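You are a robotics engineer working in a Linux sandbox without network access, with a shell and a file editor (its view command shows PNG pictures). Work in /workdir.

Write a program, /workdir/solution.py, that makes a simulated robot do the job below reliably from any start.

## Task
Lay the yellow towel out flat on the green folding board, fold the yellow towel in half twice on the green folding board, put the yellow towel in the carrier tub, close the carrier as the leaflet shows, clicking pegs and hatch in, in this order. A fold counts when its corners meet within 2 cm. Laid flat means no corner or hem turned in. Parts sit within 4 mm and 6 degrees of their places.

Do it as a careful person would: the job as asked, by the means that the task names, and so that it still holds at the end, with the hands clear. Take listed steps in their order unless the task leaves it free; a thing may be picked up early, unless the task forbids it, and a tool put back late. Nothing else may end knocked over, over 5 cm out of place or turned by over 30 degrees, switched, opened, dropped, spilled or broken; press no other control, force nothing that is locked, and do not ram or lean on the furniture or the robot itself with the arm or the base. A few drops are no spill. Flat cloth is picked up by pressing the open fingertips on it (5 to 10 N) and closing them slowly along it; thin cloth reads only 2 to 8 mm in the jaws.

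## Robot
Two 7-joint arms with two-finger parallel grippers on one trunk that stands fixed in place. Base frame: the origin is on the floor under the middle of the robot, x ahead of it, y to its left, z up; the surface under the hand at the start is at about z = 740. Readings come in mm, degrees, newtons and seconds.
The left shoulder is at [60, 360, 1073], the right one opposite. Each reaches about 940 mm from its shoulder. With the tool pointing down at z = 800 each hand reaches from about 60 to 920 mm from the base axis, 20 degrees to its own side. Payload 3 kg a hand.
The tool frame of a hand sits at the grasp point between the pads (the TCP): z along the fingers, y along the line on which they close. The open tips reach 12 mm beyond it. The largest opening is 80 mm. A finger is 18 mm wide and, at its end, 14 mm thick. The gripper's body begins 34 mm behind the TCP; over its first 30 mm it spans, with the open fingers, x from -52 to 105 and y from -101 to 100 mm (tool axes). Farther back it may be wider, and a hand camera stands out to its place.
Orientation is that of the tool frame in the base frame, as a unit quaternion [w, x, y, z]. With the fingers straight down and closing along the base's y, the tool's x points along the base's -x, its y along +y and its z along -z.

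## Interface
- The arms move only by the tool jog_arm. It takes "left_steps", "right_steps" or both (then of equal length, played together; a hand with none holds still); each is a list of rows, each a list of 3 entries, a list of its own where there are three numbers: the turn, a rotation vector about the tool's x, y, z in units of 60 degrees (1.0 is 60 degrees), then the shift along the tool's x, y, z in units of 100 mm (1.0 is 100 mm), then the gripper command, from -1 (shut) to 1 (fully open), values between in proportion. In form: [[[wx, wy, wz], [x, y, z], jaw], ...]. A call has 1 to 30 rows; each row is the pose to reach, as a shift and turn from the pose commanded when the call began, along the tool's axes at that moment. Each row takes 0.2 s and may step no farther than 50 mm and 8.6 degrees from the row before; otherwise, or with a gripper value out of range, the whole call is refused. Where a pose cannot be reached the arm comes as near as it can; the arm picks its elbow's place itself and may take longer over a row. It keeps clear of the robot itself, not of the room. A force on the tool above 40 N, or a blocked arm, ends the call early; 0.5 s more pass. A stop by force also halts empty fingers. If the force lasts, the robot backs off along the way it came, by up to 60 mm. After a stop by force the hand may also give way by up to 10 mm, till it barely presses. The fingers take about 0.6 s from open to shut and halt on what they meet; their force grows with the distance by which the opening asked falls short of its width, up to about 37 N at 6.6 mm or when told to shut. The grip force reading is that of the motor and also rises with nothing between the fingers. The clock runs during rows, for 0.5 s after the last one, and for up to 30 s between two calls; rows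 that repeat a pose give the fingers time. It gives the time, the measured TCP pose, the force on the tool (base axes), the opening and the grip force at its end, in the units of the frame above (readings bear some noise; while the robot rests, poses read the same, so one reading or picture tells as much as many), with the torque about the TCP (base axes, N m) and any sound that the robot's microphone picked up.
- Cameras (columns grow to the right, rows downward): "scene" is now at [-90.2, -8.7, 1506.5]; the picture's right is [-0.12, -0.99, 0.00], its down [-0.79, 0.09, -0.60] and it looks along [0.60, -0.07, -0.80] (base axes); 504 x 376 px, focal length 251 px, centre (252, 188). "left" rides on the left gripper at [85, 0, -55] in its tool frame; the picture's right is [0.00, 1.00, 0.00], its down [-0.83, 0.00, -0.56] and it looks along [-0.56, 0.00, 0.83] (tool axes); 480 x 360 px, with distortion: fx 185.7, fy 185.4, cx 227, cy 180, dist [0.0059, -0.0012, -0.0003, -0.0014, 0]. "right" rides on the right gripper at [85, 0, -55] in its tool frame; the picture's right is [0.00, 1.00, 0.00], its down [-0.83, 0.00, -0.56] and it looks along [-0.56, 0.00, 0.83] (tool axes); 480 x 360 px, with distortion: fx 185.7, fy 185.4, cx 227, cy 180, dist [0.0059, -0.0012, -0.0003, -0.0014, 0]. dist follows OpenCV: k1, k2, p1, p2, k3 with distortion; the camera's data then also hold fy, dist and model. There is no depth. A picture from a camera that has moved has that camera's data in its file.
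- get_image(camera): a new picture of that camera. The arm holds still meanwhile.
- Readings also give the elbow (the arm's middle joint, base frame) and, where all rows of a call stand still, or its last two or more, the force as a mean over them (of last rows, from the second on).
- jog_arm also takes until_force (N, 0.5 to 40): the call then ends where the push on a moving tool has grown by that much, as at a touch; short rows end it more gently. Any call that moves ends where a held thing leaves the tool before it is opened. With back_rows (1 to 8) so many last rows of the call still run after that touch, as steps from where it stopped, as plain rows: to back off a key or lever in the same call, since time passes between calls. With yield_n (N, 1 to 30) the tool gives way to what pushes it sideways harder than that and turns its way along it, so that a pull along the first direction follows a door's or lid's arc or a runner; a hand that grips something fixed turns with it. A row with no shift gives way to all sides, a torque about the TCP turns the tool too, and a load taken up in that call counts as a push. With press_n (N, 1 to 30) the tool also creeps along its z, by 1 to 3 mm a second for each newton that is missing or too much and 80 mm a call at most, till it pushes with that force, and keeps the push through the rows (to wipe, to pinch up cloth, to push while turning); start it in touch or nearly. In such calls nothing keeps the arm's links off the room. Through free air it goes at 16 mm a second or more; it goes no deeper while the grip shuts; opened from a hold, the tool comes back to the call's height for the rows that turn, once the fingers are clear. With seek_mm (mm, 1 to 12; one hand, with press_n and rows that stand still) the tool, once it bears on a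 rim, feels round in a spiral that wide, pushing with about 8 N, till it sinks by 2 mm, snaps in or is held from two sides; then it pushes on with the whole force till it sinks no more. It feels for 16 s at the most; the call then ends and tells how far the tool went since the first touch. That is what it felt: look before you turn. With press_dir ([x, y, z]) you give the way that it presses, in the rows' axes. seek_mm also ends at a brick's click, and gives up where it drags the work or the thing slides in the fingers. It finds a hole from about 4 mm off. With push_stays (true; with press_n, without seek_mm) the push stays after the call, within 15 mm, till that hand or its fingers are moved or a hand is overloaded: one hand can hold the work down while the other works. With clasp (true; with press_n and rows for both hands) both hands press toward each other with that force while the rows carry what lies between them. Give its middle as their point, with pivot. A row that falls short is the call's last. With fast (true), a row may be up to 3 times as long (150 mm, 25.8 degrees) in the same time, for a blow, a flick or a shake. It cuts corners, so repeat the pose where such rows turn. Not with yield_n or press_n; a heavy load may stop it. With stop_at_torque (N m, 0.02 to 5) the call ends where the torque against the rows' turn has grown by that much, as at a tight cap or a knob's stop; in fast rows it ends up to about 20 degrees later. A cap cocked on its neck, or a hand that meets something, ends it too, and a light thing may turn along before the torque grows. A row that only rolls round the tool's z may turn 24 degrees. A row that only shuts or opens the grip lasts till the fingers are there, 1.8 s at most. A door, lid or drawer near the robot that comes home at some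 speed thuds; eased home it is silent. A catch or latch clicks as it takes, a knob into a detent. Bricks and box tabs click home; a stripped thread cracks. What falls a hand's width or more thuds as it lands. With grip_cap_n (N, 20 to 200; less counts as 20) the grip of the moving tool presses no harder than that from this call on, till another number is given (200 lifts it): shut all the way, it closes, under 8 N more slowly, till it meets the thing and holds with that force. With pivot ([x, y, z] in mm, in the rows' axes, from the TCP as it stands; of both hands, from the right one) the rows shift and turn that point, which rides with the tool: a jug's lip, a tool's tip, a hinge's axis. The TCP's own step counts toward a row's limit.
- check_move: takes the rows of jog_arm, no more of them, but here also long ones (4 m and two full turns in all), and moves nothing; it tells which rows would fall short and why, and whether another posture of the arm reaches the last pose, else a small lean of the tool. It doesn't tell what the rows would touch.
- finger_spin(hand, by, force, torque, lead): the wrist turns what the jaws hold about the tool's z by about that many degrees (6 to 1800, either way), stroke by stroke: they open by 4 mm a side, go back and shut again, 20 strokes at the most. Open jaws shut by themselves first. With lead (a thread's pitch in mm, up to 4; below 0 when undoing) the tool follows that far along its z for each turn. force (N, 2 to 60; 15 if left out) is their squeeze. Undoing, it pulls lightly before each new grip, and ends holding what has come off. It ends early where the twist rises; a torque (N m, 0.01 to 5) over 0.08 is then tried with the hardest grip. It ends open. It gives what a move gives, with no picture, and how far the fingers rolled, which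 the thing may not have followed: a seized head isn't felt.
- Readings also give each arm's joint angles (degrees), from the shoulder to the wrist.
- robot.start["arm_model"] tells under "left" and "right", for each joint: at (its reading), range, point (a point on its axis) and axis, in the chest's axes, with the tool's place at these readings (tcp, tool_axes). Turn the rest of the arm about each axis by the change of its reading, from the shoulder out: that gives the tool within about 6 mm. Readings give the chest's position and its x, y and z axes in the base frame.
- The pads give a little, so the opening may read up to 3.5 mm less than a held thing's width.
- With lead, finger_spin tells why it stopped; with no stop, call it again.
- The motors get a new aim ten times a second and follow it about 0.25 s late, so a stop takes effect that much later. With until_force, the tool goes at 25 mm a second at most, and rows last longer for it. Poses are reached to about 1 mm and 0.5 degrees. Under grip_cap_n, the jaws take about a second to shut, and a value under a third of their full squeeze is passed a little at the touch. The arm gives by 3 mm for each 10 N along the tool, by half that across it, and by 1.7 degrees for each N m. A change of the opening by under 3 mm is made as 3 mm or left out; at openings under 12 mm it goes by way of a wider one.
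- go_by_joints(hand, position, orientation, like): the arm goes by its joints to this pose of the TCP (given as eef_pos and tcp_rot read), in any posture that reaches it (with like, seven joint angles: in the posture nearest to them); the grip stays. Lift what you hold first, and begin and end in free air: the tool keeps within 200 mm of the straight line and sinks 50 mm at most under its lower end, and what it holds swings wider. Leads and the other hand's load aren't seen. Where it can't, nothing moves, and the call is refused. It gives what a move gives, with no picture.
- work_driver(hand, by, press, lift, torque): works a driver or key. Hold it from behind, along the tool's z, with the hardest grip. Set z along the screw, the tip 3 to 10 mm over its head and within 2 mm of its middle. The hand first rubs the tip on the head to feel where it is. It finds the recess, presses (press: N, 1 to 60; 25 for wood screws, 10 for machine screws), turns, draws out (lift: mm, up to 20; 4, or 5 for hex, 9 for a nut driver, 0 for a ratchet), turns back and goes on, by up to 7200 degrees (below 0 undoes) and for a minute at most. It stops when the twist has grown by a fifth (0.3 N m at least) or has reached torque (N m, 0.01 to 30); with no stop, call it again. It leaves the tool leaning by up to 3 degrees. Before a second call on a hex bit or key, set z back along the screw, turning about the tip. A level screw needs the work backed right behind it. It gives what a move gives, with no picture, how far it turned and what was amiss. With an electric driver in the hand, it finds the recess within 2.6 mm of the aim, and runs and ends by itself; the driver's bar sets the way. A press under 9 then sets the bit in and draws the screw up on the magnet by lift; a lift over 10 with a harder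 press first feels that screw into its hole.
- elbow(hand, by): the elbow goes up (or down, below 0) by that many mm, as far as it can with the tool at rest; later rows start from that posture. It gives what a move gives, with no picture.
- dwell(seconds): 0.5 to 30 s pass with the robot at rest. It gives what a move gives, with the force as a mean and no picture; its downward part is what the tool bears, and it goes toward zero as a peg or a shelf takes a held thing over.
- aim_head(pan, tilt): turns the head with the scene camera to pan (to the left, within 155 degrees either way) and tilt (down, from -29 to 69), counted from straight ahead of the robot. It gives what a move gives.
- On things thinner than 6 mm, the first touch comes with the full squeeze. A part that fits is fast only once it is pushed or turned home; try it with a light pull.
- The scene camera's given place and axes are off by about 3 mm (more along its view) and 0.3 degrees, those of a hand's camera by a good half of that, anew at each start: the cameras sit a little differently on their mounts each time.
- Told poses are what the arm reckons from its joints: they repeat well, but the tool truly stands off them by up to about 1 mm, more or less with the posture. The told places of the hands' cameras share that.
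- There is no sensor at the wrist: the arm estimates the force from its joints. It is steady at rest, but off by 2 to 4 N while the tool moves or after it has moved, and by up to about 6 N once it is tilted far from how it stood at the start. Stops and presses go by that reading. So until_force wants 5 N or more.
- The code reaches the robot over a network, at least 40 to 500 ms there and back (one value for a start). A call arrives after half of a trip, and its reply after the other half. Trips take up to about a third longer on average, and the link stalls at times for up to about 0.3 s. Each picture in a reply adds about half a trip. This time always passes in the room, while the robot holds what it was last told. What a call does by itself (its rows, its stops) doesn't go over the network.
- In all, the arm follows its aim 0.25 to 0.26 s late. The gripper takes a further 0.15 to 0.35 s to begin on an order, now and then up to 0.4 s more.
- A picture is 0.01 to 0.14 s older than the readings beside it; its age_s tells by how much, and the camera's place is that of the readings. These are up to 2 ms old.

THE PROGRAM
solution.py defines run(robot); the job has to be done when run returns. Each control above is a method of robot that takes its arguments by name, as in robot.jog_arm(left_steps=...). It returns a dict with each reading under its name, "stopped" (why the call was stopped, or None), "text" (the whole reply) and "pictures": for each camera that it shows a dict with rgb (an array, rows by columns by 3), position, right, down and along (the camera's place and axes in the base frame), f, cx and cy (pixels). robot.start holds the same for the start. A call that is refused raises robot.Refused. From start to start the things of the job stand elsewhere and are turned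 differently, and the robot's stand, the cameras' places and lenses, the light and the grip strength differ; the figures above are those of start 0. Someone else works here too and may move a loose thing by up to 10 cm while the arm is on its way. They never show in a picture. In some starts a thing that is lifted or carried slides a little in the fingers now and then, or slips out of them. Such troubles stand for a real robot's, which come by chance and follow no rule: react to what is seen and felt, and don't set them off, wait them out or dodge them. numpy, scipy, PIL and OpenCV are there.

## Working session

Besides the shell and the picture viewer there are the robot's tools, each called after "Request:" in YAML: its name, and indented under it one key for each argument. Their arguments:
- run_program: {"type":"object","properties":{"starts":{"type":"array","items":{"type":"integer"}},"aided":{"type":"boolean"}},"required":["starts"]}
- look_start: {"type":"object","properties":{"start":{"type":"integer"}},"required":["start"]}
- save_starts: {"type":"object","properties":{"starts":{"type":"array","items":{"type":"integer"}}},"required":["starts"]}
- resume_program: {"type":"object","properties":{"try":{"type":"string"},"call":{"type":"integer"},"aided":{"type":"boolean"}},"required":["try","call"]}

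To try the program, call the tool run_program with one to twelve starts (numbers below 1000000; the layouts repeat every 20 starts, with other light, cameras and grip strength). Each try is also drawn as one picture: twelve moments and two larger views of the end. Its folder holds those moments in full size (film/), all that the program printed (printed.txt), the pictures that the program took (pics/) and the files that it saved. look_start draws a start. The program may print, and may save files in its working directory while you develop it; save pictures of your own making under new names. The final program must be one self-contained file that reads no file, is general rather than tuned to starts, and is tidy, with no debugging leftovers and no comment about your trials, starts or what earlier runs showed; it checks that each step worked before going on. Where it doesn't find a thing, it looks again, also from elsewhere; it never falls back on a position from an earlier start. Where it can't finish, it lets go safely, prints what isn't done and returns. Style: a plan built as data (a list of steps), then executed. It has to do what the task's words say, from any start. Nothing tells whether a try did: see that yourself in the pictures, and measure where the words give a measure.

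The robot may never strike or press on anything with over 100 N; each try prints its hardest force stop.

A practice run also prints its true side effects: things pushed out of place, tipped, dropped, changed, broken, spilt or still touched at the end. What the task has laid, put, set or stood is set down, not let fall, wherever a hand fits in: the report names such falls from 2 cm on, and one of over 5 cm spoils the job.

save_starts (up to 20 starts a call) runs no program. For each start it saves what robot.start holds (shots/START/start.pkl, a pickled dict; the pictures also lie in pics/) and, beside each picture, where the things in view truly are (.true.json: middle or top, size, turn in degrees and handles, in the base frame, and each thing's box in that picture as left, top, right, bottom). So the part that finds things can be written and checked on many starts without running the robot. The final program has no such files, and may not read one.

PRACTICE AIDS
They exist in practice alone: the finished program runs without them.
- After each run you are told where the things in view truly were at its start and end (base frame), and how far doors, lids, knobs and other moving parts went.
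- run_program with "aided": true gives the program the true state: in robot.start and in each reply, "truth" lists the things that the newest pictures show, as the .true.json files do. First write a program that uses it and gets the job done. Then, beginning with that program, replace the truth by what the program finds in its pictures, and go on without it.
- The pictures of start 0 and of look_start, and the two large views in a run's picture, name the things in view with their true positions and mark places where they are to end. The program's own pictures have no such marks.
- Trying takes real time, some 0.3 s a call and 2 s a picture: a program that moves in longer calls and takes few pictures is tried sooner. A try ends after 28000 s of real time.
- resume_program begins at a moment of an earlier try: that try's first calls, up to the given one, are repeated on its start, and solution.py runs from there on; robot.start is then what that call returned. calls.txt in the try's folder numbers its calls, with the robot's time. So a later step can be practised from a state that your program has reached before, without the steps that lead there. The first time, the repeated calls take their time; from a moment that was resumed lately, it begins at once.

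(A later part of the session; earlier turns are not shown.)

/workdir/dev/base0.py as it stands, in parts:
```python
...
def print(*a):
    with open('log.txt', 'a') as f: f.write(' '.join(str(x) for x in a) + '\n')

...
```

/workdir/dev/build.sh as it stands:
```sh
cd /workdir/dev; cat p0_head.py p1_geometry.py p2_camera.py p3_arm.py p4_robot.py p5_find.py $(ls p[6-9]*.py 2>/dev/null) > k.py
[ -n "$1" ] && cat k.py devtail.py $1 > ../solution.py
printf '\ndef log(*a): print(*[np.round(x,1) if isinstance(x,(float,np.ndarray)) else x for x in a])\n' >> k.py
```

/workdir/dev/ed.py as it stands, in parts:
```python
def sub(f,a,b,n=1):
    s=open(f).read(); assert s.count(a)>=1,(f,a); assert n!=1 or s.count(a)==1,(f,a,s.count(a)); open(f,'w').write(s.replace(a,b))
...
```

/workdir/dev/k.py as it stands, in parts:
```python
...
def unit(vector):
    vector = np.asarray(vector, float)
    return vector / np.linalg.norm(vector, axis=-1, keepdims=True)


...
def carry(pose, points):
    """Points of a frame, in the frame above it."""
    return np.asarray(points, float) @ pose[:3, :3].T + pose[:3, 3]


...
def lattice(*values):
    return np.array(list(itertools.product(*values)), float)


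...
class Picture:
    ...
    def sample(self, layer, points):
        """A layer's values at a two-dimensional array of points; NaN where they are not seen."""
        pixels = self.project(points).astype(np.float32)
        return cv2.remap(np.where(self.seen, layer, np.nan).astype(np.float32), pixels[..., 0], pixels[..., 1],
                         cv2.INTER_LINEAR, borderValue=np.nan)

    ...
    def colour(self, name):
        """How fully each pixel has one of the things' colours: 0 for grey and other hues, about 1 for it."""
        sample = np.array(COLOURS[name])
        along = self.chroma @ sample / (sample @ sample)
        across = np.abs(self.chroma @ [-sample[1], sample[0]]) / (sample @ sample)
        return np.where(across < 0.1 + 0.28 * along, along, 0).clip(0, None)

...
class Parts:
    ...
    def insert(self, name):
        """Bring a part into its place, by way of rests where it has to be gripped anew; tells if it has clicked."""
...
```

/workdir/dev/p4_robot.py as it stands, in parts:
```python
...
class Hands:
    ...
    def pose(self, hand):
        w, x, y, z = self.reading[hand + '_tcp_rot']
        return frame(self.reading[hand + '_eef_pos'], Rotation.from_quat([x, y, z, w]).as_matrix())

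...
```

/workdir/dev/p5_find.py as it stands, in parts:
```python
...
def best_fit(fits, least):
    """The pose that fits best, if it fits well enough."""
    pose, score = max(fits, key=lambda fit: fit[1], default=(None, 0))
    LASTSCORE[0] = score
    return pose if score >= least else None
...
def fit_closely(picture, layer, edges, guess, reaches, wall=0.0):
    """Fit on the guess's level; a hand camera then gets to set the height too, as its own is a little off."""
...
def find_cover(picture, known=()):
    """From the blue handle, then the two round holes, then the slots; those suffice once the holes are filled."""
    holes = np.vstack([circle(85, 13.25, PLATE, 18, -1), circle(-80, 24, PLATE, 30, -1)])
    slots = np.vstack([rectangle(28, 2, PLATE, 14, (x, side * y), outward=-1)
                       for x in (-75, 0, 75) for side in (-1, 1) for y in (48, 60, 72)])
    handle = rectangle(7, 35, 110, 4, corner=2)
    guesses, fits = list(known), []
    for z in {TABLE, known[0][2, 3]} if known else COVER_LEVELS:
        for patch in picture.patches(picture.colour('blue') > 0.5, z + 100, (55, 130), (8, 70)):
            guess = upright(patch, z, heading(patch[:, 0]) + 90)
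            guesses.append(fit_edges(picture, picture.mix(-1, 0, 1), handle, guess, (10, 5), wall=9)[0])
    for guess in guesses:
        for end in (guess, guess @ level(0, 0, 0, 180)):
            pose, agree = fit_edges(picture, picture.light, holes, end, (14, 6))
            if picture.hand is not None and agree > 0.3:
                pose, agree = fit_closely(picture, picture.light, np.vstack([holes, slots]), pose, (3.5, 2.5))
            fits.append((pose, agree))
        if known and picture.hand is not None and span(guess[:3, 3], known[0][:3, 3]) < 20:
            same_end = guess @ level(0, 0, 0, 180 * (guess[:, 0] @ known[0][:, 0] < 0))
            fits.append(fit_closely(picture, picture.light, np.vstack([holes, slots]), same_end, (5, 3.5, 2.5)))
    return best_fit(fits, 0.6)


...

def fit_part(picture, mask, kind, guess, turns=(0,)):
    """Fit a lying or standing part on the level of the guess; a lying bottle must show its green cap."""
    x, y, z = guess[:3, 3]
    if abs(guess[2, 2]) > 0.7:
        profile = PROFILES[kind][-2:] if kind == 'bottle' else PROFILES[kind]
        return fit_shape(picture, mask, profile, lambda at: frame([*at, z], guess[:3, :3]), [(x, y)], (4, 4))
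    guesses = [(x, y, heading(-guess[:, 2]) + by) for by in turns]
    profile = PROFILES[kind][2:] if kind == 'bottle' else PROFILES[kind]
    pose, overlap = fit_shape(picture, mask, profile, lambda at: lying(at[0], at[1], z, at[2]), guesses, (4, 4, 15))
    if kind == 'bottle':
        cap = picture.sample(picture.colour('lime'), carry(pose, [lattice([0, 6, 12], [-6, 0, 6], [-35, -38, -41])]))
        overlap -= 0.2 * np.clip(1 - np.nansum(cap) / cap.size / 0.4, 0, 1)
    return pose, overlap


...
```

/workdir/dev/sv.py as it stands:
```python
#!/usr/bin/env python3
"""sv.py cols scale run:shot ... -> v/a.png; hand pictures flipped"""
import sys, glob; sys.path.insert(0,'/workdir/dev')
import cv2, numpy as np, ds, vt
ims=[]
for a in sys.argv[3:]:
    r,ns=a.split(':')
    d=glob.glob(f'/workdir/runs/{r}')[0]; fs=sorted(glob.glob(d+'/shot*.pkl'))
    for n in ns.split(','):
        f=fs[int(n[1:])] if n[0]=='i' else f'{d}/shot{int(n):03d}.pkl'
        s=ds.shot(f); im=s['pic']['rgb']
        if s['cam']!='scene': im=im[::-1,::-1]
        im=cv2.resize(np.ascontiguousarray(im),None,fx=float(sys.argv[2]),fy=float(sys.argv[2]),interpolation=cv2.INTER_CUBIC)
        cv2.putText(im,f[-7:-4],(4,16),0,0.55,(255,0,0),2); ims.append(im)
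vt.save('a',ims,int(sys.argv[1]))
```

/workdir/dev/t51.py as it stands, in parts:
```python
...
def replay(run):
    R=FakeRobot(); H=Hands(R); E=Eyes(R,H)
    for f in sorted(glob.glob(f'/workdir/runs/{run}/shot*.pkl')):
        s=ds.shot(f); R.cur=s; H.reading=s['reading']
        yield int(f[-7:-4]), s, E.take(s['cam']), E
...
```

```bash
cd /workdir/dev; cat p6_towel.py | head -250
```

```text
# ---------------------------------------------------------------- the towel

LONG, WIDE, LAYER = 356.0, 258.0, 3.7
STRIPE, STRIPE_PITCH = 16.0, 60.0
WHITE_HEM, YELLOW_HEM = -5.0, 7.0
OVERHANGS, UPPER_LEFT = (10.0, 4.0), 13.0
VARIANT = None

End = collections.namedtuple('End', 'corner ahead inside')


def tip(points, direction):
    """The corner of a patch that juts out farthest in a direction."""
    depths = points @ direction
    return points[depths > depths.max() - 4].mean(0) + 2.5 * direction


class Outline:
    """The towel from above. Sides: near, right, far, left; corner i begins side i, counter-clockwise."""

    def __init__(self, picture, name, base, z):
        """name and base are the name and the frame of the dark thing on which the towel lies."""
        steps = np.arange(-320.0, 320.0)
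        local = lattice(steps, steps, [z - base[2, 3]]).reshape(len(steps), len(steps), 3)
        grid = carry(base, local)
        ground = picture.colour('green' if name == 'board' else 'blue')
        ground, yellow, red, warmth = (picture.sample(layer, grid) for layer in
                                       (ground, picture.colour('yellow'), picture.rgb[..., 0], picture.chroma @ [1, -1]))
        ground = (ground > 0.6) & (np.abs(local[..., :2]) < np.add(SHAPES[name][0][1][:2], 20)).all(-1)
        ground, core = (cv2.morphologyEx(mask.astype(np.uint8), cv2.MORPH_OPEN, np.ones((4, 4)))
                        for mask in (ground, yellow > 0.62))
        if min(core.sum(), ground.sum()) < 4000:
            raise Trouble(f'the towel is not to be seen on the {name}')
        ground = cv2.erode(cv2.fillConvexPoly(ground, cv2.convexHull(cv2.findNonZero(ground)), 1), np.ones((5, 5)))
        red = np.nan_to_num(red)
        red *= cv2.blur(core.astype(np.float32), (91, 91)) / (cv2.blur(red * core, (91, 91)) + 1e-3)
        beside = (cv2.dilate(core, np.ones((53, 1))) > 0) & (warmth > 0.09) & (np.abs(yellow - 0.36) > 0.09)
        cloth = (core > 0) | (red > 0.68) & (beside | (ground > 0))
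        cloth = cv2.morphologyEx(cloth.astype(np.uint8), cv2.MORPH_OPEN, np.ones((3, 7)))
        _, labels = cv2.connectedComponents(cv2.morphologyEx(cloth, cv2.MORPH_CLOSE, np.ones((9, 7))))
        mask = (labels == np.bincount(labels[core > 0]).argmax()).astype(np.uint8)
        rim = tuple(max(cv2.findContours(mask, cv2.RETR_EXTERNAL, cv2.CHAIN_APPROX_NONE)[0], key=len)[:, 0, ::-1].T)
        self.eye = picture.position
        self.points, self.yellow, self.rim = grid[mask > 0], core[mask > 0] > 0, grid[rim]
        self.hidden = (cv2.dilate(np.isnan(yellow).astype(np.uint8), np.ones((7, 7)))[rim] > 0).mean()
        shade = cv2.morphologyEx(cv2.blur(red, (5, 5)), cv2.MORPH_BLACKHAT, np.ones((1, 31)))
        shade = np.clip(shade - 0.08, 1e-6, None) * cv2.erode(mask, np.ones((15, 15)))
        self.ridge = np.tensordot(shade, grid, 2) / max(shade.sum(), 1e-9)
        yaw = heading(base[:, 0])
        yaw += wrap(cv2.minAreaRect(self.rim[:, :2].astype(np.float32))[2] - yaw, 90)
        self.normals = np.array([toward(yaw + 180 + 90 * side) for side in range(4)])
        self.ahead, self.left = self.normals[2:]
        self.diagonals = unit(self.normals + np.roll(self.normals, 1, 0))
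        self.corners = np.array([tip(self.points, diagonal) for diagonal in self.diagonals])
        self.blunt = (self.points @ self.diagonals.T > (self.corners * self.diagonals).sum(1) - 20).sum(0) / 400
        self.centre = at_height((self.rim @ self.normals.T).max(0) @ self.normals / 2, z)

    def lengths(self):
        return np.linalg.norm(np.roll(self.corners, -1, 0) - self.corners, axis=1)

    def along(self, side, share):
        return self.corners[side] * (1 - share) + self.corners[(side + 1) % 4] * share

    def raised(self, points, z):
        """Where points truly are if they lie at that height."""
        return self.eye + (points - self.eye) * (z - self.eye[2]) / (self.centre[2] - self.eye[2])

    def flap(self):
        """For a corner that is turned in: where it lies and where it belongs. None if there is none."""
        corner = self.blunt.argmax()
        neighbour, way = self.corners[3 - corner], self.normals[0 if corner < 2 else 2]
        offsets = self.rim - neighbour
        side = offsets[(np.abs(offsets @ way - 55) < 35) & (np.abs(offsets @ self.left) < 25)]
        slope = np.polyfit(side @ way, side @ self.left, 1)[0] if len(side) > 30 else 0
        proper = neighbour + WIDE * unit(way + slope * self.left)
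        distances = np.linalg.norm(self.raised(self.rim, BOARD_TOP + 11) - proper, axis=1)
        if self.blunt[corner] < 1.7 or distances.min() < 22:
            return None
        inward = unit(self.rim[distances < distances.min() + 6].mean(0) - proper)
        return proper + (2 * distances.min() - 14) * inward, proper

    def misplacement(self, side):
        """How the two corners of a side would have to move to make a true rectangle with the opposite side."""
        ends, across = self.corners[[side, side - 3]], self.corners[[side - 1, side - 2]]
        return across + (WIDE, LONG)[side % 2] * np.cross(unit(across[1] - across[0]), Z) - ends

    def end(self, end, hem, z):
        """The top layer at the left (0) or right (1) near corner, by its stripes; hem is where its first one begins.

        Gives its corner, and how far that lies ahead of and inside the layer under it.
        """
        out = self.normals[3 - 2 * end]
        depths, inside = self.points @ self.ahead, (self.corners[end] - self.points) @ out

        def matches(edge, chosen, depth):
            behind = depths[chosen] - edge
            return ((behind - hem) % STRIPE_PITCH < STRIPE) != self.yellow[chosen], (behind > 1) & (behind < depth)

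        strip, near = (inside > 20) & (inside < 38), inside < 38
        edge = max(depths[strip].min() + np.arange(-6, 40, 0.5),
                   key=lambda edge: np.logical_and(*matches(edge, strip, 90)).sum())
        agree, band = matches(edge, near, 33)
        columns = np.histogram(inside[near][agree & band], np.arange(-12, 39, 2))[0]
        top = 38 - 2 * np.clip(columns / 32 - 1, 0, 0.7).sum() / 0.7
        outer = 38 - band.sum() / 32
        corner = self.corners[end] + (edge - self.corners[end] @ self.ahead) * self.ahead - top * out
        corner, shown = self.raised(corner, z), edge - np.percentile(depths[near & self.yellow], 0.5) + 4
        hidden = 0.0 if depths[strip].max() - edge < WIDE / 2 + 10 else -26.0
        return End(corner, shown if shown > 0 else hidden, (self.corners[end] - corner) @ out - outer)


def arc(start, end, height, count):
    return [start + (end - start) * (1 - np.cos(angle)) / 2 + height * np.sin(angle) * Z
            for angle in np.linspace(0, np.pi, count + 1)[1:]]


def lay(start, way, drop, count):
    """Points along which hanging cloth is drawn out as it is lowered."""
    return [start + way * (share + np.sin(share * np.pi / 2)) / 2 - drop * share * Z
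            for share in np.linspace(0, 1, count + 1)[1:]]


class Towel:
    """Smoothing, folding and stowing the towel."""

    def __init__(self, hands, eyes):
        self.hands, self.eyes, self.things = hands, eyes, hands.things
        self.place = self.shape = self.ends = self.aim = None

    def look(self, layers, base='board', hands=HANDS, whole=True):
        """The outline from straight above, with nothing of it behind the fingers."""
        z = (BOARD_TOP if base == 'board' else TABLE + 4) + LAYER * layers
        for attempt in range(3):
            place, self.place = self.things[base][:3, 3] if self.place is None else self.place, None
            height = {1: 290, 2: 220, 4: 200}[layers] + 40 * attempt
            views = []
            for lean in (16, 23, 30):
                rotation = tool(0, lean - CAMERA_LEAN)
                eye = at_height(place, z + height) - 1.3 * height * np.tan(np.radians(lean - 14)) * X
                views.append(frame(eye - rotation @ CAMERA_AT, rotation))
            hand, number, angles = self.hands.choose(hands, [[view] for view in views], OPEN, np.arange(3) / 3)
            self.hands.travel(hand, views[number], angles, OPEN, alone=whole)
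            picture = self.eyes.take(hand)
            self.eyes.find(picture, base)
            shape = self.shape = Outline(picture, base, self.things[base], z)
            self.place = shape.centre
            log('SHAPE', shape.corners[:, :2].round().astype(int), 'len', shape.lengths().round().astype(int), 'blunt', shape.blunt, 'hid', shape.hidden * 100, 'area', len(shape.points) / 1000)
            self.eyes.robot.towel()
            if shape.hidden < 0.02 or not whole:
                return shape
        raise Trouble('the towel cannot be seen whole')

    def postures(self, hands, points, closing, opening, **options):
        """Choose the hand and how it faces for work along some points, with the jaws closing that way (or any)."""
        yaws = range(-135, 181, 45) if closing is None else heading(closing) + np.array([-90, 90])
        choices = lattice(yaws, (0, -12, 12))
        turns = [tool(yaw, lean) for yaw, lean in choices]
        courses = [[frame(point, rotation) for point in [points[0] + 45 * Z, *points]] for rotation in turns]
        hand, number, angles = self.hands.choose(hands, courses, opening, np.abs(choices[:, 1]) / 8)
        self.hands.travel(hand, courses[number][0], angles, opening, **options)
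        return hand, turns[number]

    def press(self, poses, force):
        """Put the open fingertips on the cloth."""
        if self.hands.through({hand: [shifted(pose, 4 * Z)] for hand, pose in poses.items()}, step=14):
            raise Trouble('something is in the way above the towel')
        self.hands.follow({hand: [(self.hands.pose(hand), self.hands.grip[hand])] * 6 for hand in poses}, press_n=force)

    def gather(self, paths, force):
        """Shut the jaws along the cloth; a stop on the way only means that the cloth gave."""
        for _ in range(5):
            if not self.hands.follow(paths, press_n=force):
                return
            widest = max(self.hands.opening(hand) for hand in paths)
            for hand, path in paths.items():
                path = [row for row in path if row[1] < widest - 1] or path[-3:]
                paths[hand] = [(shifted(pose, (self.hands.pose(hand) - path[0][0])[2, 3] * Z), opening)
                               for pose, opening in path]

    def pinch(self, poses, force):
        self.press(poses, force)
        openings = [*np.arange(self.hands.grip[next(iter(poses))] - 3.5, 0, -3.5), 0, 0, 0, 0]
        self.gather({hand: [(self.hands.pose(hand), opening) for opening in openings] for hand in poses}, force)

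    def check_hold(self, hands, least):
        if any(self.hands.opening(hand) < least for hand in hands):
            raise Trouble('the towel is not in the jaws')

    def sweep(self, ways):
        """Carry cloth through points, one row for each."""
        stopped = self.hands.follow({hand: [(frame(point, rotation), 0) for point in points]
                                     for hand, (points, rotation) in ways.items()})
        if stopped:
            raise Trouble(f'with the towel, the hand was {stopped}')

    def let_go(self, hands, openings, away=0.0):
        self.hands.jaws(hands, *openings)
        self.hands.through({hand: [shifted(self.hands.pose(hand), away + rise * Z) for rise in (30, 70)]
                            for hand in hands}, step=15)

    def drag(self, ways, opening, layers):
        """Slide the top layer under the fingertips; each way is a start, a shift and how the jaws lie."""
        poses, shifts = {}, {}
        for hands, (start, shift, closing) in ways.items():
            start = at_height(start, BOARD_TOP + layers * LAYER + TIP)
            hand, rotation = self.postures(hands, [start, start + shift], closing, opening, alone=len(ways) == 1)
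            poses[hand], shifts[hand] = frame(start, rotation), shift
        self.press(poses, 6)
        self.hands.through({hand: [shifted(self.hands.pose(hand), shifts[hand])] for hand in poses}, step=5, press_n=6)
        self.hands.through({hand: [shifted(self.hands.pose(hand), 45 * Z)] for hand in poses}, step=15)

    def pull(self, shape, side, shift):
        """Drag a side by its middle; the first part of the way only takes up slack."""
        out = shape.normals[side]
        log('PULL', side, shift)
        self.drag({HANDS: (shape.along(side, 0.5) - 14 * out, shift + 5 * out, np.cross(Z, out))}, OPEN, 1)

    def turn_out(self, point, proper):
        """Pinch a corner that is turned in and lay it in its place."""
        out = unit(proper - point)
        start = at_height(point + 12.5 * out, BOARD_TOP + 2 * LAYER + TIP)
        way = proper - point - 33 * out
        log('FLAP', point, proper)
        hand, rotation = self.postures(HANDS, [start, start + way + 10 * Z], out, 34)
        self.pinch({hand: frame(start, rotation)}, 6)
        start = self.hands.pose(hand)[:3, 3]
        if self.hands.opening(hand) > 1.2:
            rises = ((0, 25), (0.5, 55), (1, 10))
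            self.hands.through({hand: [frame(start + share * way + rise * Z, rotation) for share, rise in rises]}, step=15)
        self.let_go([hand], [40] * 4, 10 * out)

    def iron(self, shape, corner):
        """Stroke a corner outward just above the cloth, and press out the kink that the pinch has left."""
        out = shape.diagonals[corner]
        start, end = (at_height(shape.corners[corner] - inset * out, BOARD_TOP + LAYER + TIP + 2) for inset in (50, 15))
        hand, rotation = self.postures(HANDS, [start, end], np.cross(Z, out), 0)
        self.hands.through({hand: [frame(start, rotation)]}, step=10, until_force=6)
        self.hands.through({hand: [frame(end, rotation)]}, step=6)
        self.hands.jaws([hand], *[0] * 8, press_n=6)
        self.hands.through({hand: [shifted(self.hands.pose(hand), 45 * Z)]}, step=15, opening=12)

    def smooth(self, shape, short):
        """Draw out the rucks across a side that falls short of its length, toward the end that they are nearer."""
        side = short.argmax()
        end = max((side - 1) % 4, (side + 1) % 4, key=lambda end: (shape.ridge - shape.centre) @ shape.normals[end])
        if short[side - 2] > 18:
            return self.pull(shape, end, min(shape.misplacement(end), key=np.linalg.norm))
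        end = max((side - 1) % 4, (side + 1) % 4, key=lambda end: self.lag(shape, side, end))
```

```bash
cd /workdir/dev; cat p6_towel.py | tail -n +251
```

```text
        corner = end if end == (side + 1) % 4 else side
        log('CORNER', corner, end, short[side])
        self.drag({HANDS: (shape.corners[corner] - 36 * shape.diagonals[corner],
                           short[side] * shape.normals[end], None)}, 8, 1)

    def lag(self, shape, side, end):
        """How far the corner between a side and an end lags behind the rest of that end."""
        corner = end if end == (side + 1) % 4 else side
        return np.percentile(shape.rim @ shape.normals[end], 96) - shape.corners[corner] @ shape.normals[end]

    def lay_flat(self):
        pinched = set()
        for _ in range(12):
            shape = self.look(1)
            flap, short = shape.flap(), np.array([LONG, WIDE, LONG, WIDE]) - shape.lengths()
            local = carry(np.linalg.inv(self.things['board']), shape.corners)[:, :2]
            room = np.array(SHAPES['board'][0][1][:2])
            inward = np.clip(-room - local.min(0), 0, None) - np.clip(local.max(0) - room, 0, None)
            if flap:
                self.turn_out(*flap)
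                pinched.add(shape.blunt.argmax())
            elif pinched:
                self.iron(shape, pinched.pop())
            elif short.max() > 9:
                self.smooth(shape, short)
            elif np.abs(inward).max() > 10:
                shift = self.things['board'][:3, :2] @ inward
                self.pull(shape, (shape.normals @ shift).argmax(), shift)
            else:
                return
        raise Trouble('the towel does not come to lie flat')

    def end_poses(self, edge, inward, rotation, layers, wide, most):
        """The closing of a grasp over an edge: the inner finger pins the stack, the outer one shoves from the board."""
        thick, side = layers * LAYER + 0.2, np.sign(rotation[:, 1] @ inward)
        inner = at_height(edge + (wide - 9) * inward, BOARD_TOP + thick)
        rows = []
        for opening in [*np.arange(wide, 0, -3.5), 0, 0, 0]:
            gap = max(opening, 16 + 2 * layers)
            rolled = turn(np.cross(inward, Z), min(most, np.degrees(np.arcsin(thick / (gap + 14))))) @ rotation
            rows.append((frame(inner - rolled @ [0, side * gap / 2, TIP], rolled), opening))
        return rows

    def take_edge(self, hands, edge, inward, layers, wide, most, sequels):
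        """Grasp all layers at an edge; sequels gives, for a way of facing, the courses that the hand may take next."""
        choices = []
        for lean, side in lattice((0, -8, 8), (-90, 90)):
            rotation = tool(heading(inward) + side, lean)
            rows = self.end_poses(edge, inward, rotation, layers, wide, most)
            grasp = [shifted(rows[at][0], lift * Z) for at, lift in ((0, 50), (0, 4), (-1, 4))]
            choices += [([*grasp, *sequel], abs(lean) / 5, rows, rotation) for sequel in sequels(rotation)]
        courses, prices, _, _ = zip(*choices)
        hand, number, angles = self.hands.choose(hands, courses, 40, np.array(prices))
        course, _, rows, rotation = choices[number]
        self.hands.travel(hand, course[0], angles, wide)
        self.press({hand: rows[0][0]}, 7)
        sunk = (self.hands.pose(hand) - rows[0][0])[2, 3] * Z
        self.gather({hand: [(shifted(pose, sunk), opening) for pose, opening in rows[1:]]}, 7)
        self.check_hold([hand], 1.5 * layers)
        return hand, rotation, course[3:]

    def fold_once(self):
        """Lift the towel by its long middle line with both hands, and lay the two hanging halves down together."""
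        shape = self.shape
        board, ahead, left = self.things['board'], shape.ahead, shape.left
        points = {LEFT: shape.along(3, 0.5) - 28 * left, RIGHT: shape.along(1, 0.5) + 28 * left}
        points = {hand: at_height(point, BOARD_TOP + LAYER + TIP) for hand, point in points.items()}
        move = at_height(carry(board, [np.clip(550 - board[0, 3], 40, 100), 24, 0]) - shape.centre, 0)
        turns = {hand: self.postures([hand], [point, point + move + 6 * Z], ahead, 44, alone=False)[1]
                 for hand, point in points.items()}
        self.pinch({hand: frame(point, turns[hand]) for hand, point in points.items()}, 7)
        self.check_hold(HANDS, 3)
        ways = {}
        for hand, point in points.items():
            start = self.hands.pose(hand)[:3, 3]
            top = at_height(point + move - 138 * ahead + 1.5 * SIDE[hand] * left, BOARD_TOP + TIP + 142)
            touched = top + 35 * ahead - 29 * Z
            ways[hand] = ([*np.linspace(start, start + 142 * Z, 8)[1:], *np.linspace(start + 142 * Z, top, 7)[1:],
                           *np.linspace(top, touched, 5)[1:], *lay(touched, 110 * ahead, 103, 14)], turns[hand])
        self.sweep(ways)
        self.let_go(HANDS, (12, 24, 36, 36, 36))
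        self.place = shape.centre + move - WIDE / 4 * ahead

    def even_up(self):
        """Slide the corners of the upper layer onto those of the lower one.

        The upper layer will be the inner one of the next fold and come out too long; half of that is shared out now.
        """
        for attempt in range(6):
            shape = self.look(2)
            ends = self.ends = [shape.end(end, WHITE_HEM, BOARD_TOP + z) for end, z in enumerate((18, 9.5))]
            log('LAYERS', *[x for end in ends for x in (end.corner[:2], end.ahead, end.inside)])
            if shape.lengths()[[1, 3]].max() > 0.75 * WIDE:
                raise Trouble('the towel has not been folded')
            aheads = [-end.ahead * (abs(end.ahead) > 9) if end.ahead or attempt else overhang
                      for end, overhang in zip(ends, OVERHANGS)]
            across = 0 if abs(ends[1].ahead) > 9 else UPPER_LEFT - ends[1].inside
            if abs(across) < 4 and not any(aheads):
                return
            self.drag({(hand,): (end.corner + 30 * shape.ahead - 26 * SIDE[hand] * shape.left,
                                 1.08 * (across * shape.left + ahead * shape.ahead), shape.ahead)
                       for hand, end, ahead in zip(HANDS, ends, aheads)}, 16, 2)
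        raise Trouble('the corners of the first fold do not meet')

    def right_edge(self):
        """Where the once-folded towel is taken for the second fold."""
        corner = self.ends[1].corner - self.ends[1].inside * self.shape.left
        return corner + 56 * unit(at_height(self.shape.corners[2] - corner, 0))

    def in_the_way(self):
        """The things that the hand would meet when it takes the right end."""
        rows = self.end_poses(self.right_edge(), self.shape.left, tool(heading(self.shape.ahead)), 2, 60, 13)
        balls = posed(hand_balls(40), [pose for pose, _ in rows])
        return [name for name, pose in self.things.items() if name != 'board'
                and clearance(balls, [box(pose, *corners) for corners in SHAPES[kind_of(name)]]).min() < 8]

    def fold_twice(self):
        """Take both layers at the right end, and lay that end on the left one."""
        hands, (left, right), edge = self.hands, self.ends, self.right_edge()
        inward = unit(at_height(left.corner - right.corner, 0))
        ahead = np.cross(inward, Z)
        self.aim = left.corner - left.ahead / 2 * ahead - UPPER_LEFT * inward
        goal = at_height(self.aim + 52 * ahead - 50 * inward, BOARD_TOP + 36)
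        log('AIM', left.corner[:2], left.ahead, self.aim[:2])
        hand, rotation, _ = self.take_edge([RIGHT], edge, inward, 2, 60, 13, lambda rotation: [[frame(goal, rotation)]])
        start = hands.pose(hand)[:3, 3] + 18 * Z
        hands.move(hand, frame(start, rotation), step=5)
        self.check_hold([hand], 5)
        self.sweep({hand: (arc(start, goal, 108, 24), rotation)})
        self.let_go([hand], (20, 35, 45, 45, 45))
        self.place = self.aim + WIDE / 4 * ahead - LONG / 4 * inward

    def match_corners(self):
        """See that the top corner lies on the others, and slide it there if it does not."""
        for attempt in range(5):
            shape = self.look(4)
            excess = np.abs(shape.lengths() - np.tile([LONG, WIDE], 2) / 2).max()
            if excess > 45:
                raise Trouble('the towel has not been folded twice')
            top = shape.end(0, YELLOW_HEM, BOARD_TOP + 22)
            miss = at_height(self.aim - top.corner, 0)
            log('TOP', *top, 'miss', miss)
            moved_whole = np.linalg.norm(miss) > 35 and excess < 20
            if moved_whole or np.linalg.norm(miss) < 6 + attempt:
                return
            self.drag({HANDS: (top.corner + 40 * shape.ahead - 36 * shape.left, miss + 2 * unit(miss), shape.ahead)}, 16, 4)
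        raise Trouble('the corners of the second fold do not meet')

    def stow(self):
        """Take all layers at their open end, and draw the hanging towel out on the floor of the tub.

        The hand tilts as the towel comes to hang, so that the layers do not slide on each other.
        """
        hands, tub = self.hands, self.eyes.look('tub')
        shape = self.look(4)
        side, share, wide, tilt = VARIANT
        inward, along, edge = -shape.normals[side], shape.normals[side - 1], shape.along(side, share)
        edge = edge + ((shape.rim - edge)[np.abs((shape.rim - edge) @ along) < 12] @ inward).min() * inward
        edge = shape.raised(edge, BOARD_TOP + 12)
        held = at_height(edge + (wide - 18) * inward, TABLE + 37)
        hang = ((shape.corners - held) @ inward).max() + 8
        lean = turn(np.cross(Z, inward), tilt)
        lifted = held + 0.5 * hang * inward + (hang + 90) * Z

        def sequels(rotation):
            for spin in (-90, 90):
                quarter = turn(Z, heading(tub[:, 0]) + spin - heading(shape.ahead))
                end = at_height(tub[:3, 3] + quarter @ (held - shape.centre + 8 * inward), held[2])
                top = at_height(end + (hang - 45) * quarter @ inward, TABLE + TIP + 22 + hang)
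                yield [frame(lifted, lean @ rotation), frame(top + 60 * Z, quarter @ lean @ rotation), frame(end + 50 * Z, quarter @ rotation)]

        hand, rotation, course = self.take_edge(HANDS, edge, inward, 4, wide, 20, sequels)
        lifted, top, end = (shifted(pose, -lift * Z) for pose, lift in zip(course, (0, 60, 50)))
        log('STOW', hang, top[:3, 3], end[:3, 3], hand, hands.opening(hand)); self.snap(hand, 'shut')
        start = hands.pose(hand)
        level_start = frame(start[:3, 3], rotation)
        way = (lifted - start)[:3, 3]
        hands.move(hand, *(frame(start[:3, 3] + way * [along, along, up], blend(level_start, lifted, tilted)[:3, :3])
                           for along, up, tilted in ((0.05, 0.13, 0), (0.43, 0.4, 0.5), (0.8, 0.65, 1), (1, 1, 1))), step=12, within=15)
        self.check_hold([hand], 5); self.snap(hand, 'high')
        hands.move(hand, shifted(top, 60 * Z), step=20, hold=3, within=15)
        change = self.eyes.shift_of('tub')
        self.eyes.robot.towel(); log('SHIFT', change[:2, 3])
        top, end = change @ top, change @ end
        hands.move(hand, shifted(top, 60 * Z), top, step=12, within=15)
        first, last = top[:3, 3], end[:3, 3]
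        touched = first + 0.25 * at_height(last - first, 0) - 0.2 * hang * Z
        points = [*np.linspace(first, touched, 6)[1:], *lay(touched, at_height(last - touched, 0), (touched - last)[2], 14)]
        hands.move(hand, *(frame(point, blend(end, top, np.clip((point[2] - 800) / (first[2] - 820), 0, 1))[:3, :3]) for point in points))
        self.snap(hand, 'laid')
        self.let_go([hand], (25, 35, 45, 55, 60, 60))
        self.place = self.things['tub'][:3, 3]

    def snap(self, hand, tag):
        self.eyes.robot.get_image(camera=hand); log('SNAP', tag); self.eyes.robot.towel()

    def check_stowed(self):
        shape = self.look(4, 'tub')
        _, (*half, rim) = SHAPES['tub'][0]
        local = carry(np.linalg.inv(self.things['tub']), shape.raised(shape.points[shape.yellow], TABLE + rim))
        log('INTUB', np.abs(local[:, :2]).max(0))
        if (np.abs(local[:, :2]) > np.subtract(half, 8)).any(1).sum() > 60:
            raise Trouble('the towel does not lie in the tub')

    def release(self):
        """Lower what cloth a hand still holds, and open it."""
        hands = self.hands
        shut = [hand for hand in hands.free() if hands.grip[hand] < 10]
        holding = [hand for hand in shut if hands.opening(hand) > 1.2]
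        if holding:
            hands.through({hand: [shifted(hands.pose(hand), min(BOARD_TOP + 36 - hands.pose(hand)[2, 3], 0) * Z)]
                           for hand in holding}, step=6, until_force=8)
        if shut:
            self.let_go(shut, (15, 30, 40, 40))
```

```bash
cd /workdir/dev; cat p2_camera.py; cat t51.py; cat sec.sh lg.sh st2.sh; ls /workdir; ls /workdir/tries 2>/dev/null | tail -5
```

```text
# ---------------------------------------------------------------- pictures

class Picture:
    """One picture with its camera, white-balanced, and with the hand's own parts masked."""

    def __init__(self, raw, white=None, hand=None, opening=OPEN):
        self.position = np.array(raw['position'], float)
        self.axes = unit([raw['right'], raw['down'], raw['along']])
        self.lens = np.array([[raw['f'], 0, raw['cx']], [0, raw.get('fy', raw['f']), raw['cy']], [0, 0, 1]], float)
        self.distortion = np.array(raw.get('dist', np.zeros(5)), float)
        self.hand, self.opening = hand, opening
        self.rgb = np.asarray(raw['rgb'], np.float32) + 4
        self.seen = np.ones(self.rgb.shape[:2], bool)
        self.white = self.table_tint() if white is None else white
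        self.rgb /= self.white.astype(np.float32)
        self.light = self.rgb.mean(2)
        soft = np.log(cv2.GaussianBlur(self.rgb, (0, 0), 0.7))
        self.chroma = np.dstack([soft[..., 0] - soft[..., 1], soft[..., 2] - soft[..., 1]])

    def project(self, points):
        local = (np.asarray(points, float) - self.position) @ self.axes.T
        x, y = np.moveaxis(np.clip(local[..., :2] / np.maximum(local[..., 2:], 1), -3, 3), -1, 0)
        k1, k2, p1, p2, _ = self.distortion
        square = x * x + y * y
        radial = 1 + square * (k1 + square * k2)
        bent = np.stack([x * radial + 2 * p1 * x * y + p2 * (square + 2 * x * x),
                         y * radial + 2 * p2 * x * y + p1 * (square + 2 * y * y)], -1)
        return bent * np.diag(self.lens)[:2] + self.lens[:2, 2]

    def rays(self, pixels):
        flat = cv2.undistortPoints(np.asarray(pixels, float).reshape(-1, 1, 2), self.lens, self.distortion)[:, 0]
        return flat @ self.axes[:2] + self.axes[2]

    def on_level(self, pixels, z):
        rays = self.rays(pixels)
        return self.position + rays * (z - self.position[2]) / np.minimum(rays[:, 2:], -1e-3)

    def sample(self, layer, points):
        """A layer's values at a two-dimensional array of points; NaN where they are not seen."""
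        pixels = self.project(points).astype(np.float32)
        return cv2.remap(np.where(self.seen, layer, np.nan).astype(np.float32), pixels[..., 0], pixels[..., 1],
                         cv2.INTER_LINEAR, borderValue=np.nan)

    def table_tint(self):
        """The colour cast, from the grey table."""
        spots = lattice(np.arange(300, 860, 8), np.arange(-560, 560, 8), [TABLE])[None]
        colours = np.stack([self.sample(self.rgb[..., band], spots)[0] for band in range(3)], 1)
        colours = colours[(colours.min(1) > 50) & (colours.max(1) < 256)]
        tints, tint = np.log(colours / colours[:, 1:2]), np.zeros(3)
        for radius in (0.45, 0.25, 0.12, 0.07):
            near = tints[np.linalg.norm(tints - tint, axis=1) < radius]
            tint = np.median(near, 0) if len(near) else tint
        return np.exp(tint)

    def colour(self, name):
        """How fully each pixel has one of the things' colours: 0 for grey and other hues, about 1 for it."""
        sample = np.array(COLOURS[name])
        along = self.chroma @ sample / (sample @ sample)
        across = np.abs(self.chroma @ [-sample[1], sample[0]]) / (sample @ sample)
        return np.where(across < 0.1 + 0.28 * along, along, 0).clip(0, None)

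    def mix(self, *weights):
        return self.rgb @ np.array(weights, np.float32)

    def cover_up(self, points, grow):
        """The pixels within the outline of some points."""
        mask = np.zeros(self.seen.shape, np.uint8)
        local = (points - self.position) @ self.axes.T
        points = points[np.abs(local[:, :2]).max(1) < 3 * local[:, 2]]
        if len(points):
            cv2.fillConvexPoly(mask, cv2.convexHull(self.project(points).round().astype(np.int32)), 1)
        return cv2.dilate(mask, np.ones((2 * grow + 1,) * 2, np.uint8)) > 0

    def mask_hand(self):
        half = self.opening / 2
        parts = [lattice([-15, 15], [-102, 102], [-34, -50])]
        for side in (-1, 1):
            parts.append(lattice([-9, 9], side * (half + np.array([0, 14])), [-6, TIP]))
            parts.append(np.vstack([lattice([-10, 10], side * (half + np.array([6, 15])), [-3]),
                                    lattice([-12, 12], side * (half + np.array([8, 27])), [-24, -34])]))
        for part in parts:
            self.seen &= ~self.cover_up(carry(self.hand, part), 3)

    def place_by_pads(self):
        """Where in the tool frame the camera sits, by the two black finger pads; None if they are unclear."""
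        system, target = np.zeros((3, 3)), np.zeros(3)
        for side in (-1, 1):
            pad = np.array(PAD_MIDDLE) * [1, side, 1] + [0, side * self.opening / 2, 0]
            u, v = self.project(carry(self.hand, pad)).round().astype(int)
            patch = self.light[v - 36:v + 37, u - 30:u + 31]
            black = np.median(patch[30:43, 24:37])
            _, labels = cv2.connectedComponents((patch < black + 22).astype(np.uint8))
            blob = cv2.morphologyEx((labels == labels[36, 30]).astype(np.uint8), cv2.MORPH_CLOSE, np.ones((7, 7)))
            rim = cv2.dilate(blob, np.ones((7, 7))) > cv2.dilate(blob, np.ones((5, 5)))
            if not 900 < blob.sum() < 1500 or np.percentile(patch[rim], 10) < black + 32:
                return None
            around = cv2.blur(patch * rim, (13, 13)) / np.maximum(cv2.blur(rim.astype(np.float32), (13, 13)), 1e-3)
            weight = np.clip((around - patch) / np.maximum(around - black, 1), 0, 1) * cv2.dilate(blob, np.ones((5, 5)))
            moments = cv2.moments(np.maximum(weight, cv2.erode(blob, np.ones((5, 5)))).astype(np.float32))
            middle = [u - 30 + moments['m10'] / moments['m00'], v - 36 + moments['m01'] / moments['m00']]
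            ray = unit(self.rays(middle)[0] @ self.hand[:3, :3])
            system += np.eye(3) - np.outer(ray, ray)
            target += pad - ray * (ray @ pad)
        return np.linalg.solve(system, target)

    def patches(self, mask, z, lengths, widths):
        """Patches of a mask laid on a level, within ranges of size, as frames with x along them; largest first."""
        count, labels = cv2.connectedComponents((mask & self.seen).astype(np.uint8))
        found = []
        for label in 1 + np.flatnonzero(np.bincount(labels.ravel(), minlength=count)[1:] >= 4):
            points = self.on_level(np.argwhere(labels == label)[:, ::-1], z)
            (x, y), (length, width), yaw = cv2.minAreaRect(points[:, :2].astype(np.float32))
            if length < width:
                length, width, yaw = width, length, yaw + 90
            pixel = np.linalg.norm([x, y, z] - self.position) / self.lens[0, 0]
            if (lengths[0] < length + pixel < lengths[1] and widths[0] < width + pixel < widths[1]
                    and 230 < x < 1100 and abs(y) < 750):
                found.append((len(points) * pixel ** 2, level(x, y, z, wrap(yaw, 180))))
        return [pose for _, pose in sorted(found, key=lambda patch: -patch[0])]


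def rectangle(half_x, half_y, z, pitch, middle=(0, 0), corner=0.0, outward=1):
    """Points along a rectangle's sides, each with its normal: rows of x, y, z, nx, ny, nz."""
    rows = []
    for normal, depth, half in ((X, half_x, half_y), (-X, half_x, half_y), (Y, half_y, half_x), (-Y, half_y, half_x)):
        count = max(int(2 * (half - corner) / pitch), 1)
        for along in ((np.arange(count) + 0.5) / count * 2 - 1) * max(half - corner, 0):
            rows.append([*(normal * depth + np.cross(Z, normal) * along + [*middle, z]), *(outward * normal)])
    return np.array(rows)


def circle(x, radius, z, count, outward=1):
    normals = np.array([toward(angle) for angle in np.arange(count) * 360 / count])
    return np.hstack([normals * radius + [x, 0, z], outward * normals])


def fit_edges(picture, layer, edges, pose, reaches, free=(0, 1, 5), wall=0.0):
    """Move a pose till the model's edges lie where the layer falls most steeply along their normals.

    free picks from the shifts along and the turns about the base's axes. Where a wall of that height faces
    the camera, its foot counts as the edge. Gives the pose and the share of the edges in view that agree.
    """
    agree = 0.0
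    for reach in reaches:
        points, normals = carry(pose, edges[:, :3]), edges[:, 3:] @ pose[:3, :3].T
        points -= np.outer(((points - picture.position) * normals).sum(1) < 0, wall * pose[:3, 2])
        sight = points - picture.position
        pixel = max(np.median(sight @ picture.axes[2]), 40) / picture.lens[0, 0]
        steps = np.arange(-reach - pixel, reach + 1.2 * pixel, pixel / 3)
        profiles = picture.sample(layer, points[:, None] + steps[None, :, None] * normals[:, None])
        used = np.isfinite(profiles).all(1)
        if used.sum() < max(8, len(edges) / 10):
            return pose, 0.0
        points, normals, sight = points[used], normals[used], sight[used]
        fall = profiles[used, :-4] - profiles[used, 4:]
        strength = fall.max(1)
        near = np.abs(np.arange(fall.shape[1]) - fall.argmax(1)[:, None]) <= 6
        peak = np.clip(fall - strength[:, None] / 2, 0, None) * near + 1e-9
        offsets = peak @ steps[2:-2] / peak.sum(1)
        weights = np.clip(strength / max(np.percentile(strength, 70), 1e-6), 0.02, 1)
        lean = normals - np.outer((normals * sight).sum(1) / (sight @ pose[:3, 2]), pose[:3, 2])
        effect = np.hstack([lean, np.cross(points - pose[:3, 3], lean) / 100])[:, list(free)]
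        change, miss = np.zeros(len(free)), offsets
        for width in np.geomspace(reach, 0.6 * pixel, 6):
            trust = weights / (1 + (miss / width) ** 2) ** 2
            change = np.linalg.solve(effect.T * trust @ effect + 0.02 * np.eye(len(free)), effect.T * trust @ offsets)
            miss = offsets - effect @ change
        twist = np.zeros(6)
        twist[list(free)] = change
        pose = frame(pose[:3, 3] + twist[:3], Rotation.from_rotvec(twist[3:] / 100).as_matrix() @ pose[:3, :3])
        agree = float(np.mean((np.abs(miss) < max(pixel, 0.9)) & (weights > 0.25)))
    return pose, agree


def fit_shape(picture, mask, profile, place, guesses, steps):
    """Fit a turned body, given as (z, radius) along its axis, to a soft mask.

    place makes its pose from some numbers, which are tried from each guess. Gives the pose and the overlap.
    """
    ring = np.array([toward(angle) for angle in range(0, 360, 18)])
    rings = np.array([ring * radius + z * Z for z, radius in profile])
    pixels = np.vstack([picture.project(carry(place(guess), rings)).reshape(-1, 2) for guess in guesses])
    slack = 4 + 0.15 * np.ptp(pixels, axis=0).max()
    low, high = (pixels.min(0) - slack).astype(int), (pixels.max(0) + slack).astype(int)
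    if (high - low).max() > 400:
        return place(guesses[0]), 0.0
    seen, observed = (cv2.warpAffine(layer.astype(np.float32), np.hstack([np.eye(2), -low[:, None]]), (high - low).tolist())
                      for layer in (picture.seen, mask * picture.seen))
    seen = seen > 0
    if not observed.any():
        return place(guesses[0]), 0.0
    zoom = int(np.clip(200 / (high - low).max(), 2, 6))

    def draw(numbers):
        outline = ((picture.project(carry(place(numbers), rings)) - low + 0.5) * zoom - 0.5) * 16
        canvas = np.zeros(np.array(seen.shape) * zoom, np.uint8)
        for pair in zip(outline, outline[1:]):
            cv2.fillConvexPoly(canvas, cv2.convexHull(np.vstack(pair).astype(np.int32)), 255, shift=4)
        small = cv2.resize(canvas, seen.shape[::-1], interpolation=cv2.INTER_AREA).astype(np.float32)
        return cv2.GaussianBlur(small / 255, (0, 0), 1.0)

    def misfit(numbers):
        return float((np.abs(draw(numbers) - observed) ** 2)[seen].sum())

    def descend(numbers, scale, rounds):
        simplex = np.vstack([numbers, numbers + np.diag(steps) * scale])
        result = minimize(misfit, numbers, method='Nelder-Mead', options={'initial_simplex': simplex, 'maxfev': rounds})
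        return result.fun, result.x

    starts = sorted((np.array(guess, float) for guess in guesses), key=misfit)[:3]
    _, best = min((descend(start, 1, 40) for start in starts), key=lambda result: result[0])
    _, best = descend(best, 0.3, 90)
    drawn = draw(best)
    shown = (drawn * seen).sum() / max(drawn.sum(), 1)
    near = seen & (cv2.dilate(drawn, np.ones((2 * int(slack / 2) + 1,) * 2)) > 0.3)
    overlap = np.minimum(drawn, observed)[near].sum() / max(np.maximum(drawn, observed)[near].sum(), 1)
    return place(best), float(overlap * shown ** 0.4)


import sys, glob, re; sys.path.insert(0,'/workdir/dev')
import numpy as np, ds, pickle
import k
from k import *
class FakeRobot:
    def __init__(s): s.start=pickle.load(open('/workdir/shots/0/start.pkl','rb'))
    def get_image(s,camera): return {'pictures':{camera:s.cur['pic']}}
def replay(run):
    R=FakeRobot(); H=Hands(R); E=Eyes(R,H)
    for f in sorted(glob.glob(f'/workdir/runs/{run}/shot*.pkl')):
        s=ds.shot(f); R.cur=s; H.reading=s['reading']
        yield int(f[-7:-4]), s, E.take(s['cam']), E
if __name__=='__main__':
    for run in sorted(glob.glob('/workdir/runs/'+sys.argv[1]+'*')):
        run=run.split('/')[-1]; out=[]; T={}
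        for i,(n,s,pic,E) in enumerate(replay(run)):
            for t in s['truth'] or []:
                if 'centre' in t and 'block' in t['name']: T[t['name']]=t
            got=''
            for name in ['leaflet', 'peg-block', 'bottle-block', *list(HOMES)[1:],'board','tub','cover']:
                got+=name[0].upper() if E.find(pic,name) else '-'
            out.append(got)
            if i==2: break
        print(run,out,{k:np.round(v[:3,3]).astype(int).tolist() for k,v in E.things.items() if 'block' in k or k=='hatch'},[(k,t['centre']) for k,t in T.items()])
#!/bin/bash
# sec.sh RUN from to : log lines between calls
awk -v a=$2 -v b=$3 '/^#/{n=substr($1,2)+0} n>=a && n<=b' /workdir/runs/$1/log.txt | grep -v ' picture ' | sed -e "s/, 'press_dir.*//" -e 's/; the commanded pose.*//' -e 's/the force on the tool changed by as much as was asked/until/' | cut -c1-${4:-170}
#!/bin/bash
# lg.sh RUN [pattern]: the non-motion lines of the logs
for d in /workdir/runs/$1*; do echo "== $(basename $d)"; grep -v -e '^#' $d/log.txt | grep -v -e "${2:-^THING}" | cut -c1-${3:-220}; done
#!/bin/bash
for d in /workdir/runs/$1_start*; do echo "== $(basename $d) $(grep VARIANT $d/log.txt) $(grep TRUE2 $d/log.txt | sed 's/.*T-B//' | head -4| tr '\n' ' ')"; grep -E "TROUBLE|TRUE4|STOW|TOP|^== put" $d/log.txt | awk '/^== put/{p=1;print "  --";next} p==1&&/TRUE4/{p=2;next} {print}' | sed 's/TRUE4 //; s/TOP.*miss/   miss/' | cut -c1-${2:-110}; done
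dev
dev_bak1
dev_bak2
dev_bak3
dev_bak4
pics
runs
shots
solution.py
start0
v
```

```bash
cd /workdir/dev; cat ed.py; cat ds.py | head -40; python3 - <<'E'
from ed import *
sub('p5_find.py', '''    if kind == 'bottle':
        cap = picture.sample(picture.colour('lime'), carry(pose, [lattice([0, 6, 12], [-6, 0, 6], [-35, -38, -41])]))
        overlap -= 0.2 * np.clip(1 - np.nansum(cap) / cap.size / 0.4, 0, 1)
    return pose, overlap
''', '''    return pose, overlap - (0.2 * wrong_end(picture, pose) if kind == 'bottle' else 0)
''')
sub('p5_find.py', '''def fit_part(picture, mask, kind, guess, turns=(0,)):
    """Fit a lying or standing part on the level of the guess; a lying bottle must show its green cap."""''',
'''def wrong_end(picture, pose):
    """From 0 to 1, how far a lying bottle lacks green at its cap, unless its body hides that, or has it at its base."""
    ends = [lattice([0, 6, 12], [-6, 0, 6], along) for along in ([-35, -38, -41], [22, 25, 28])]
    cap, base = np.clip(np.nan_to_num(picture.sample(picture.colour('lime'), carry(pose, ends))).mean(1) / 0.4, 0, 1)
    from_base = unit(picture.position - pose[:3, 3]) @ pose[:3, 2]
    return max((1 - cap) * np.clip((0.6 - from_base) / 0.3, 0, 1), base - cap)


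def fit_part(picture, mask, kind, guess, turns=(0,)):
    """Fit a lying or standing part on the level of the guess."""''')
sub('p5_find.py', '''            fits.append(fit_closely(picture, picture.light, np.vstack([holes, slots]), same_end, (5, 3.5, 2.5)))
    return best_fit(fits, 0.6)''', '''            fits.append(fit_closely(picture, picture.light, np.vstack([holes, slots]), same_end, (5, 3.5, 2.5)))
    return best_fit([(pose, agree - 0.15 * any(pose[:, 0] @ old[:, 0] < 0 for old in known)) for pose, agree in fits], 0.6)''')
E
sh build.sh
cat > t66.py <<'E'
import sys; sys.path.insert(0,'/workdir/dev')
from t51 import *
# replay with truth-initialised knowledge: report bottle / cover fits in given shots
for spec in sys.argv[2:]:
    run,nn=spec.split(':'); nn=[int(x) for x in nn.split(',')]
    for n,s,pic,E in replay(run):
        if n in nn:
            T={t['name']:t for t in s['truth'] or [] if 'centre' in t}
            print(run,n,s['cam'],pic.position.round(), {k:(v['centre'],{a:b for a,b in v.items() if a not in('name','centre','box','size')}) for k,v in T.items() if sys.argv[1] in k})
E
python3 t66.py bottle 040_start62:252 040_start72:354 040_start85:369 | cut -c1-600; python3 sv.py 3 1 040_start62:252 040_start72:354 040_start85:369 040_start85:378 040_start74:340 040_start77:208
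```

```text
def sub(f,a,b,n=1):
    s=open(f).read(); assert s.count(a)>=1,(f,a); assert n!=1 or s.count(a)==1,(f,a,s.count(a)); open(f,'w').write(s.replace(a,b))
def between(f,a,b,new):
    """replace from the start of a up to (not including) b"""
    s=open(f).read(); assert s.count(a)==1,(f,a,s.count(a)); i=s.index(a); j=len(s) if b is None else s.index(b,i+1); open(f,'w').write(s[:i]+new+s[j:])
import glob, pickle, cv2, numpy as np
KINDS='scene survL survR leaflet towel tub peg1 peg2 bottle hatch cover1 cover2'.split()
def shot(f):
    d=pickle.load(open(f,'rb')); d['pic']['rgb']=cv2.imdecode(d['pic']['rgb'],1); return d
def dataset():
    for r in sorted(glob.glob('/workdir/runs/01[23]_start*')):
        yield int(r.split('start')[1]), dict(zip(KINDS,[shot(f) for f in sorted(glob.glob(r+'/shot*.pkl'))]))
def truth(D,name):
    out=[]
    for d in D.values():
        for x in d['truth'] or []:
            if x['name']==name and 'centre' in x and all(np.hypot(*np.subtract(x['centre'],y['centre'])[:2])>5 for y in out): out.append(x)
    return out
def hand_pose(d):
    import k
    h=d['cam']; r=d['reading']; w,x,y,z=r[h+'_tcp_rot']
    return k.frame(r[h+'_eef_pos'],k.Rotation.from_quat([x,y,z,w]).as_matrix()), r[h+'_opening']
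040_start62 252 left [690. 178. 851.] {'drinking bottle': ([579.0, 108.0, 777.0], {'yaw': 125.0, 'tilt': 90, 'foot_top_z': [753.0, 801.0]}), 'bottle block': ([790.0, -117.0, 757.0], {'yaw': -87.0, 'tilt': 0, 'foot_top_z': [740.0, 774.0]})}
040_start72 354 left [662.  12. 851.] {'drinking bottle': ([549.0, 75.0, 773.0], {'yaw': 61.0, 'tilt': 90, 'foot_top_z': [756.0, 790.0]}), 'bottle block': ([807.0, -136.0, 757.0], {'yaw': -90.0, 'tilt': 0, 'foot_top_z': [740.0, 774.0]})}
040_start85 369 left [692. 171. 853.] {'drinking bottle': ([577.0, 108.0, 773.0], {'yaw': 120.0, 'tilt': 90, 'foot_top_z': [753.0, 793.0]}), 'bottle block': ([789.0, -123.0, 757.0], {'yaw': -88.0, 'tilt': 0, 'foot_top_z': [740.0, 774.0]})}
```

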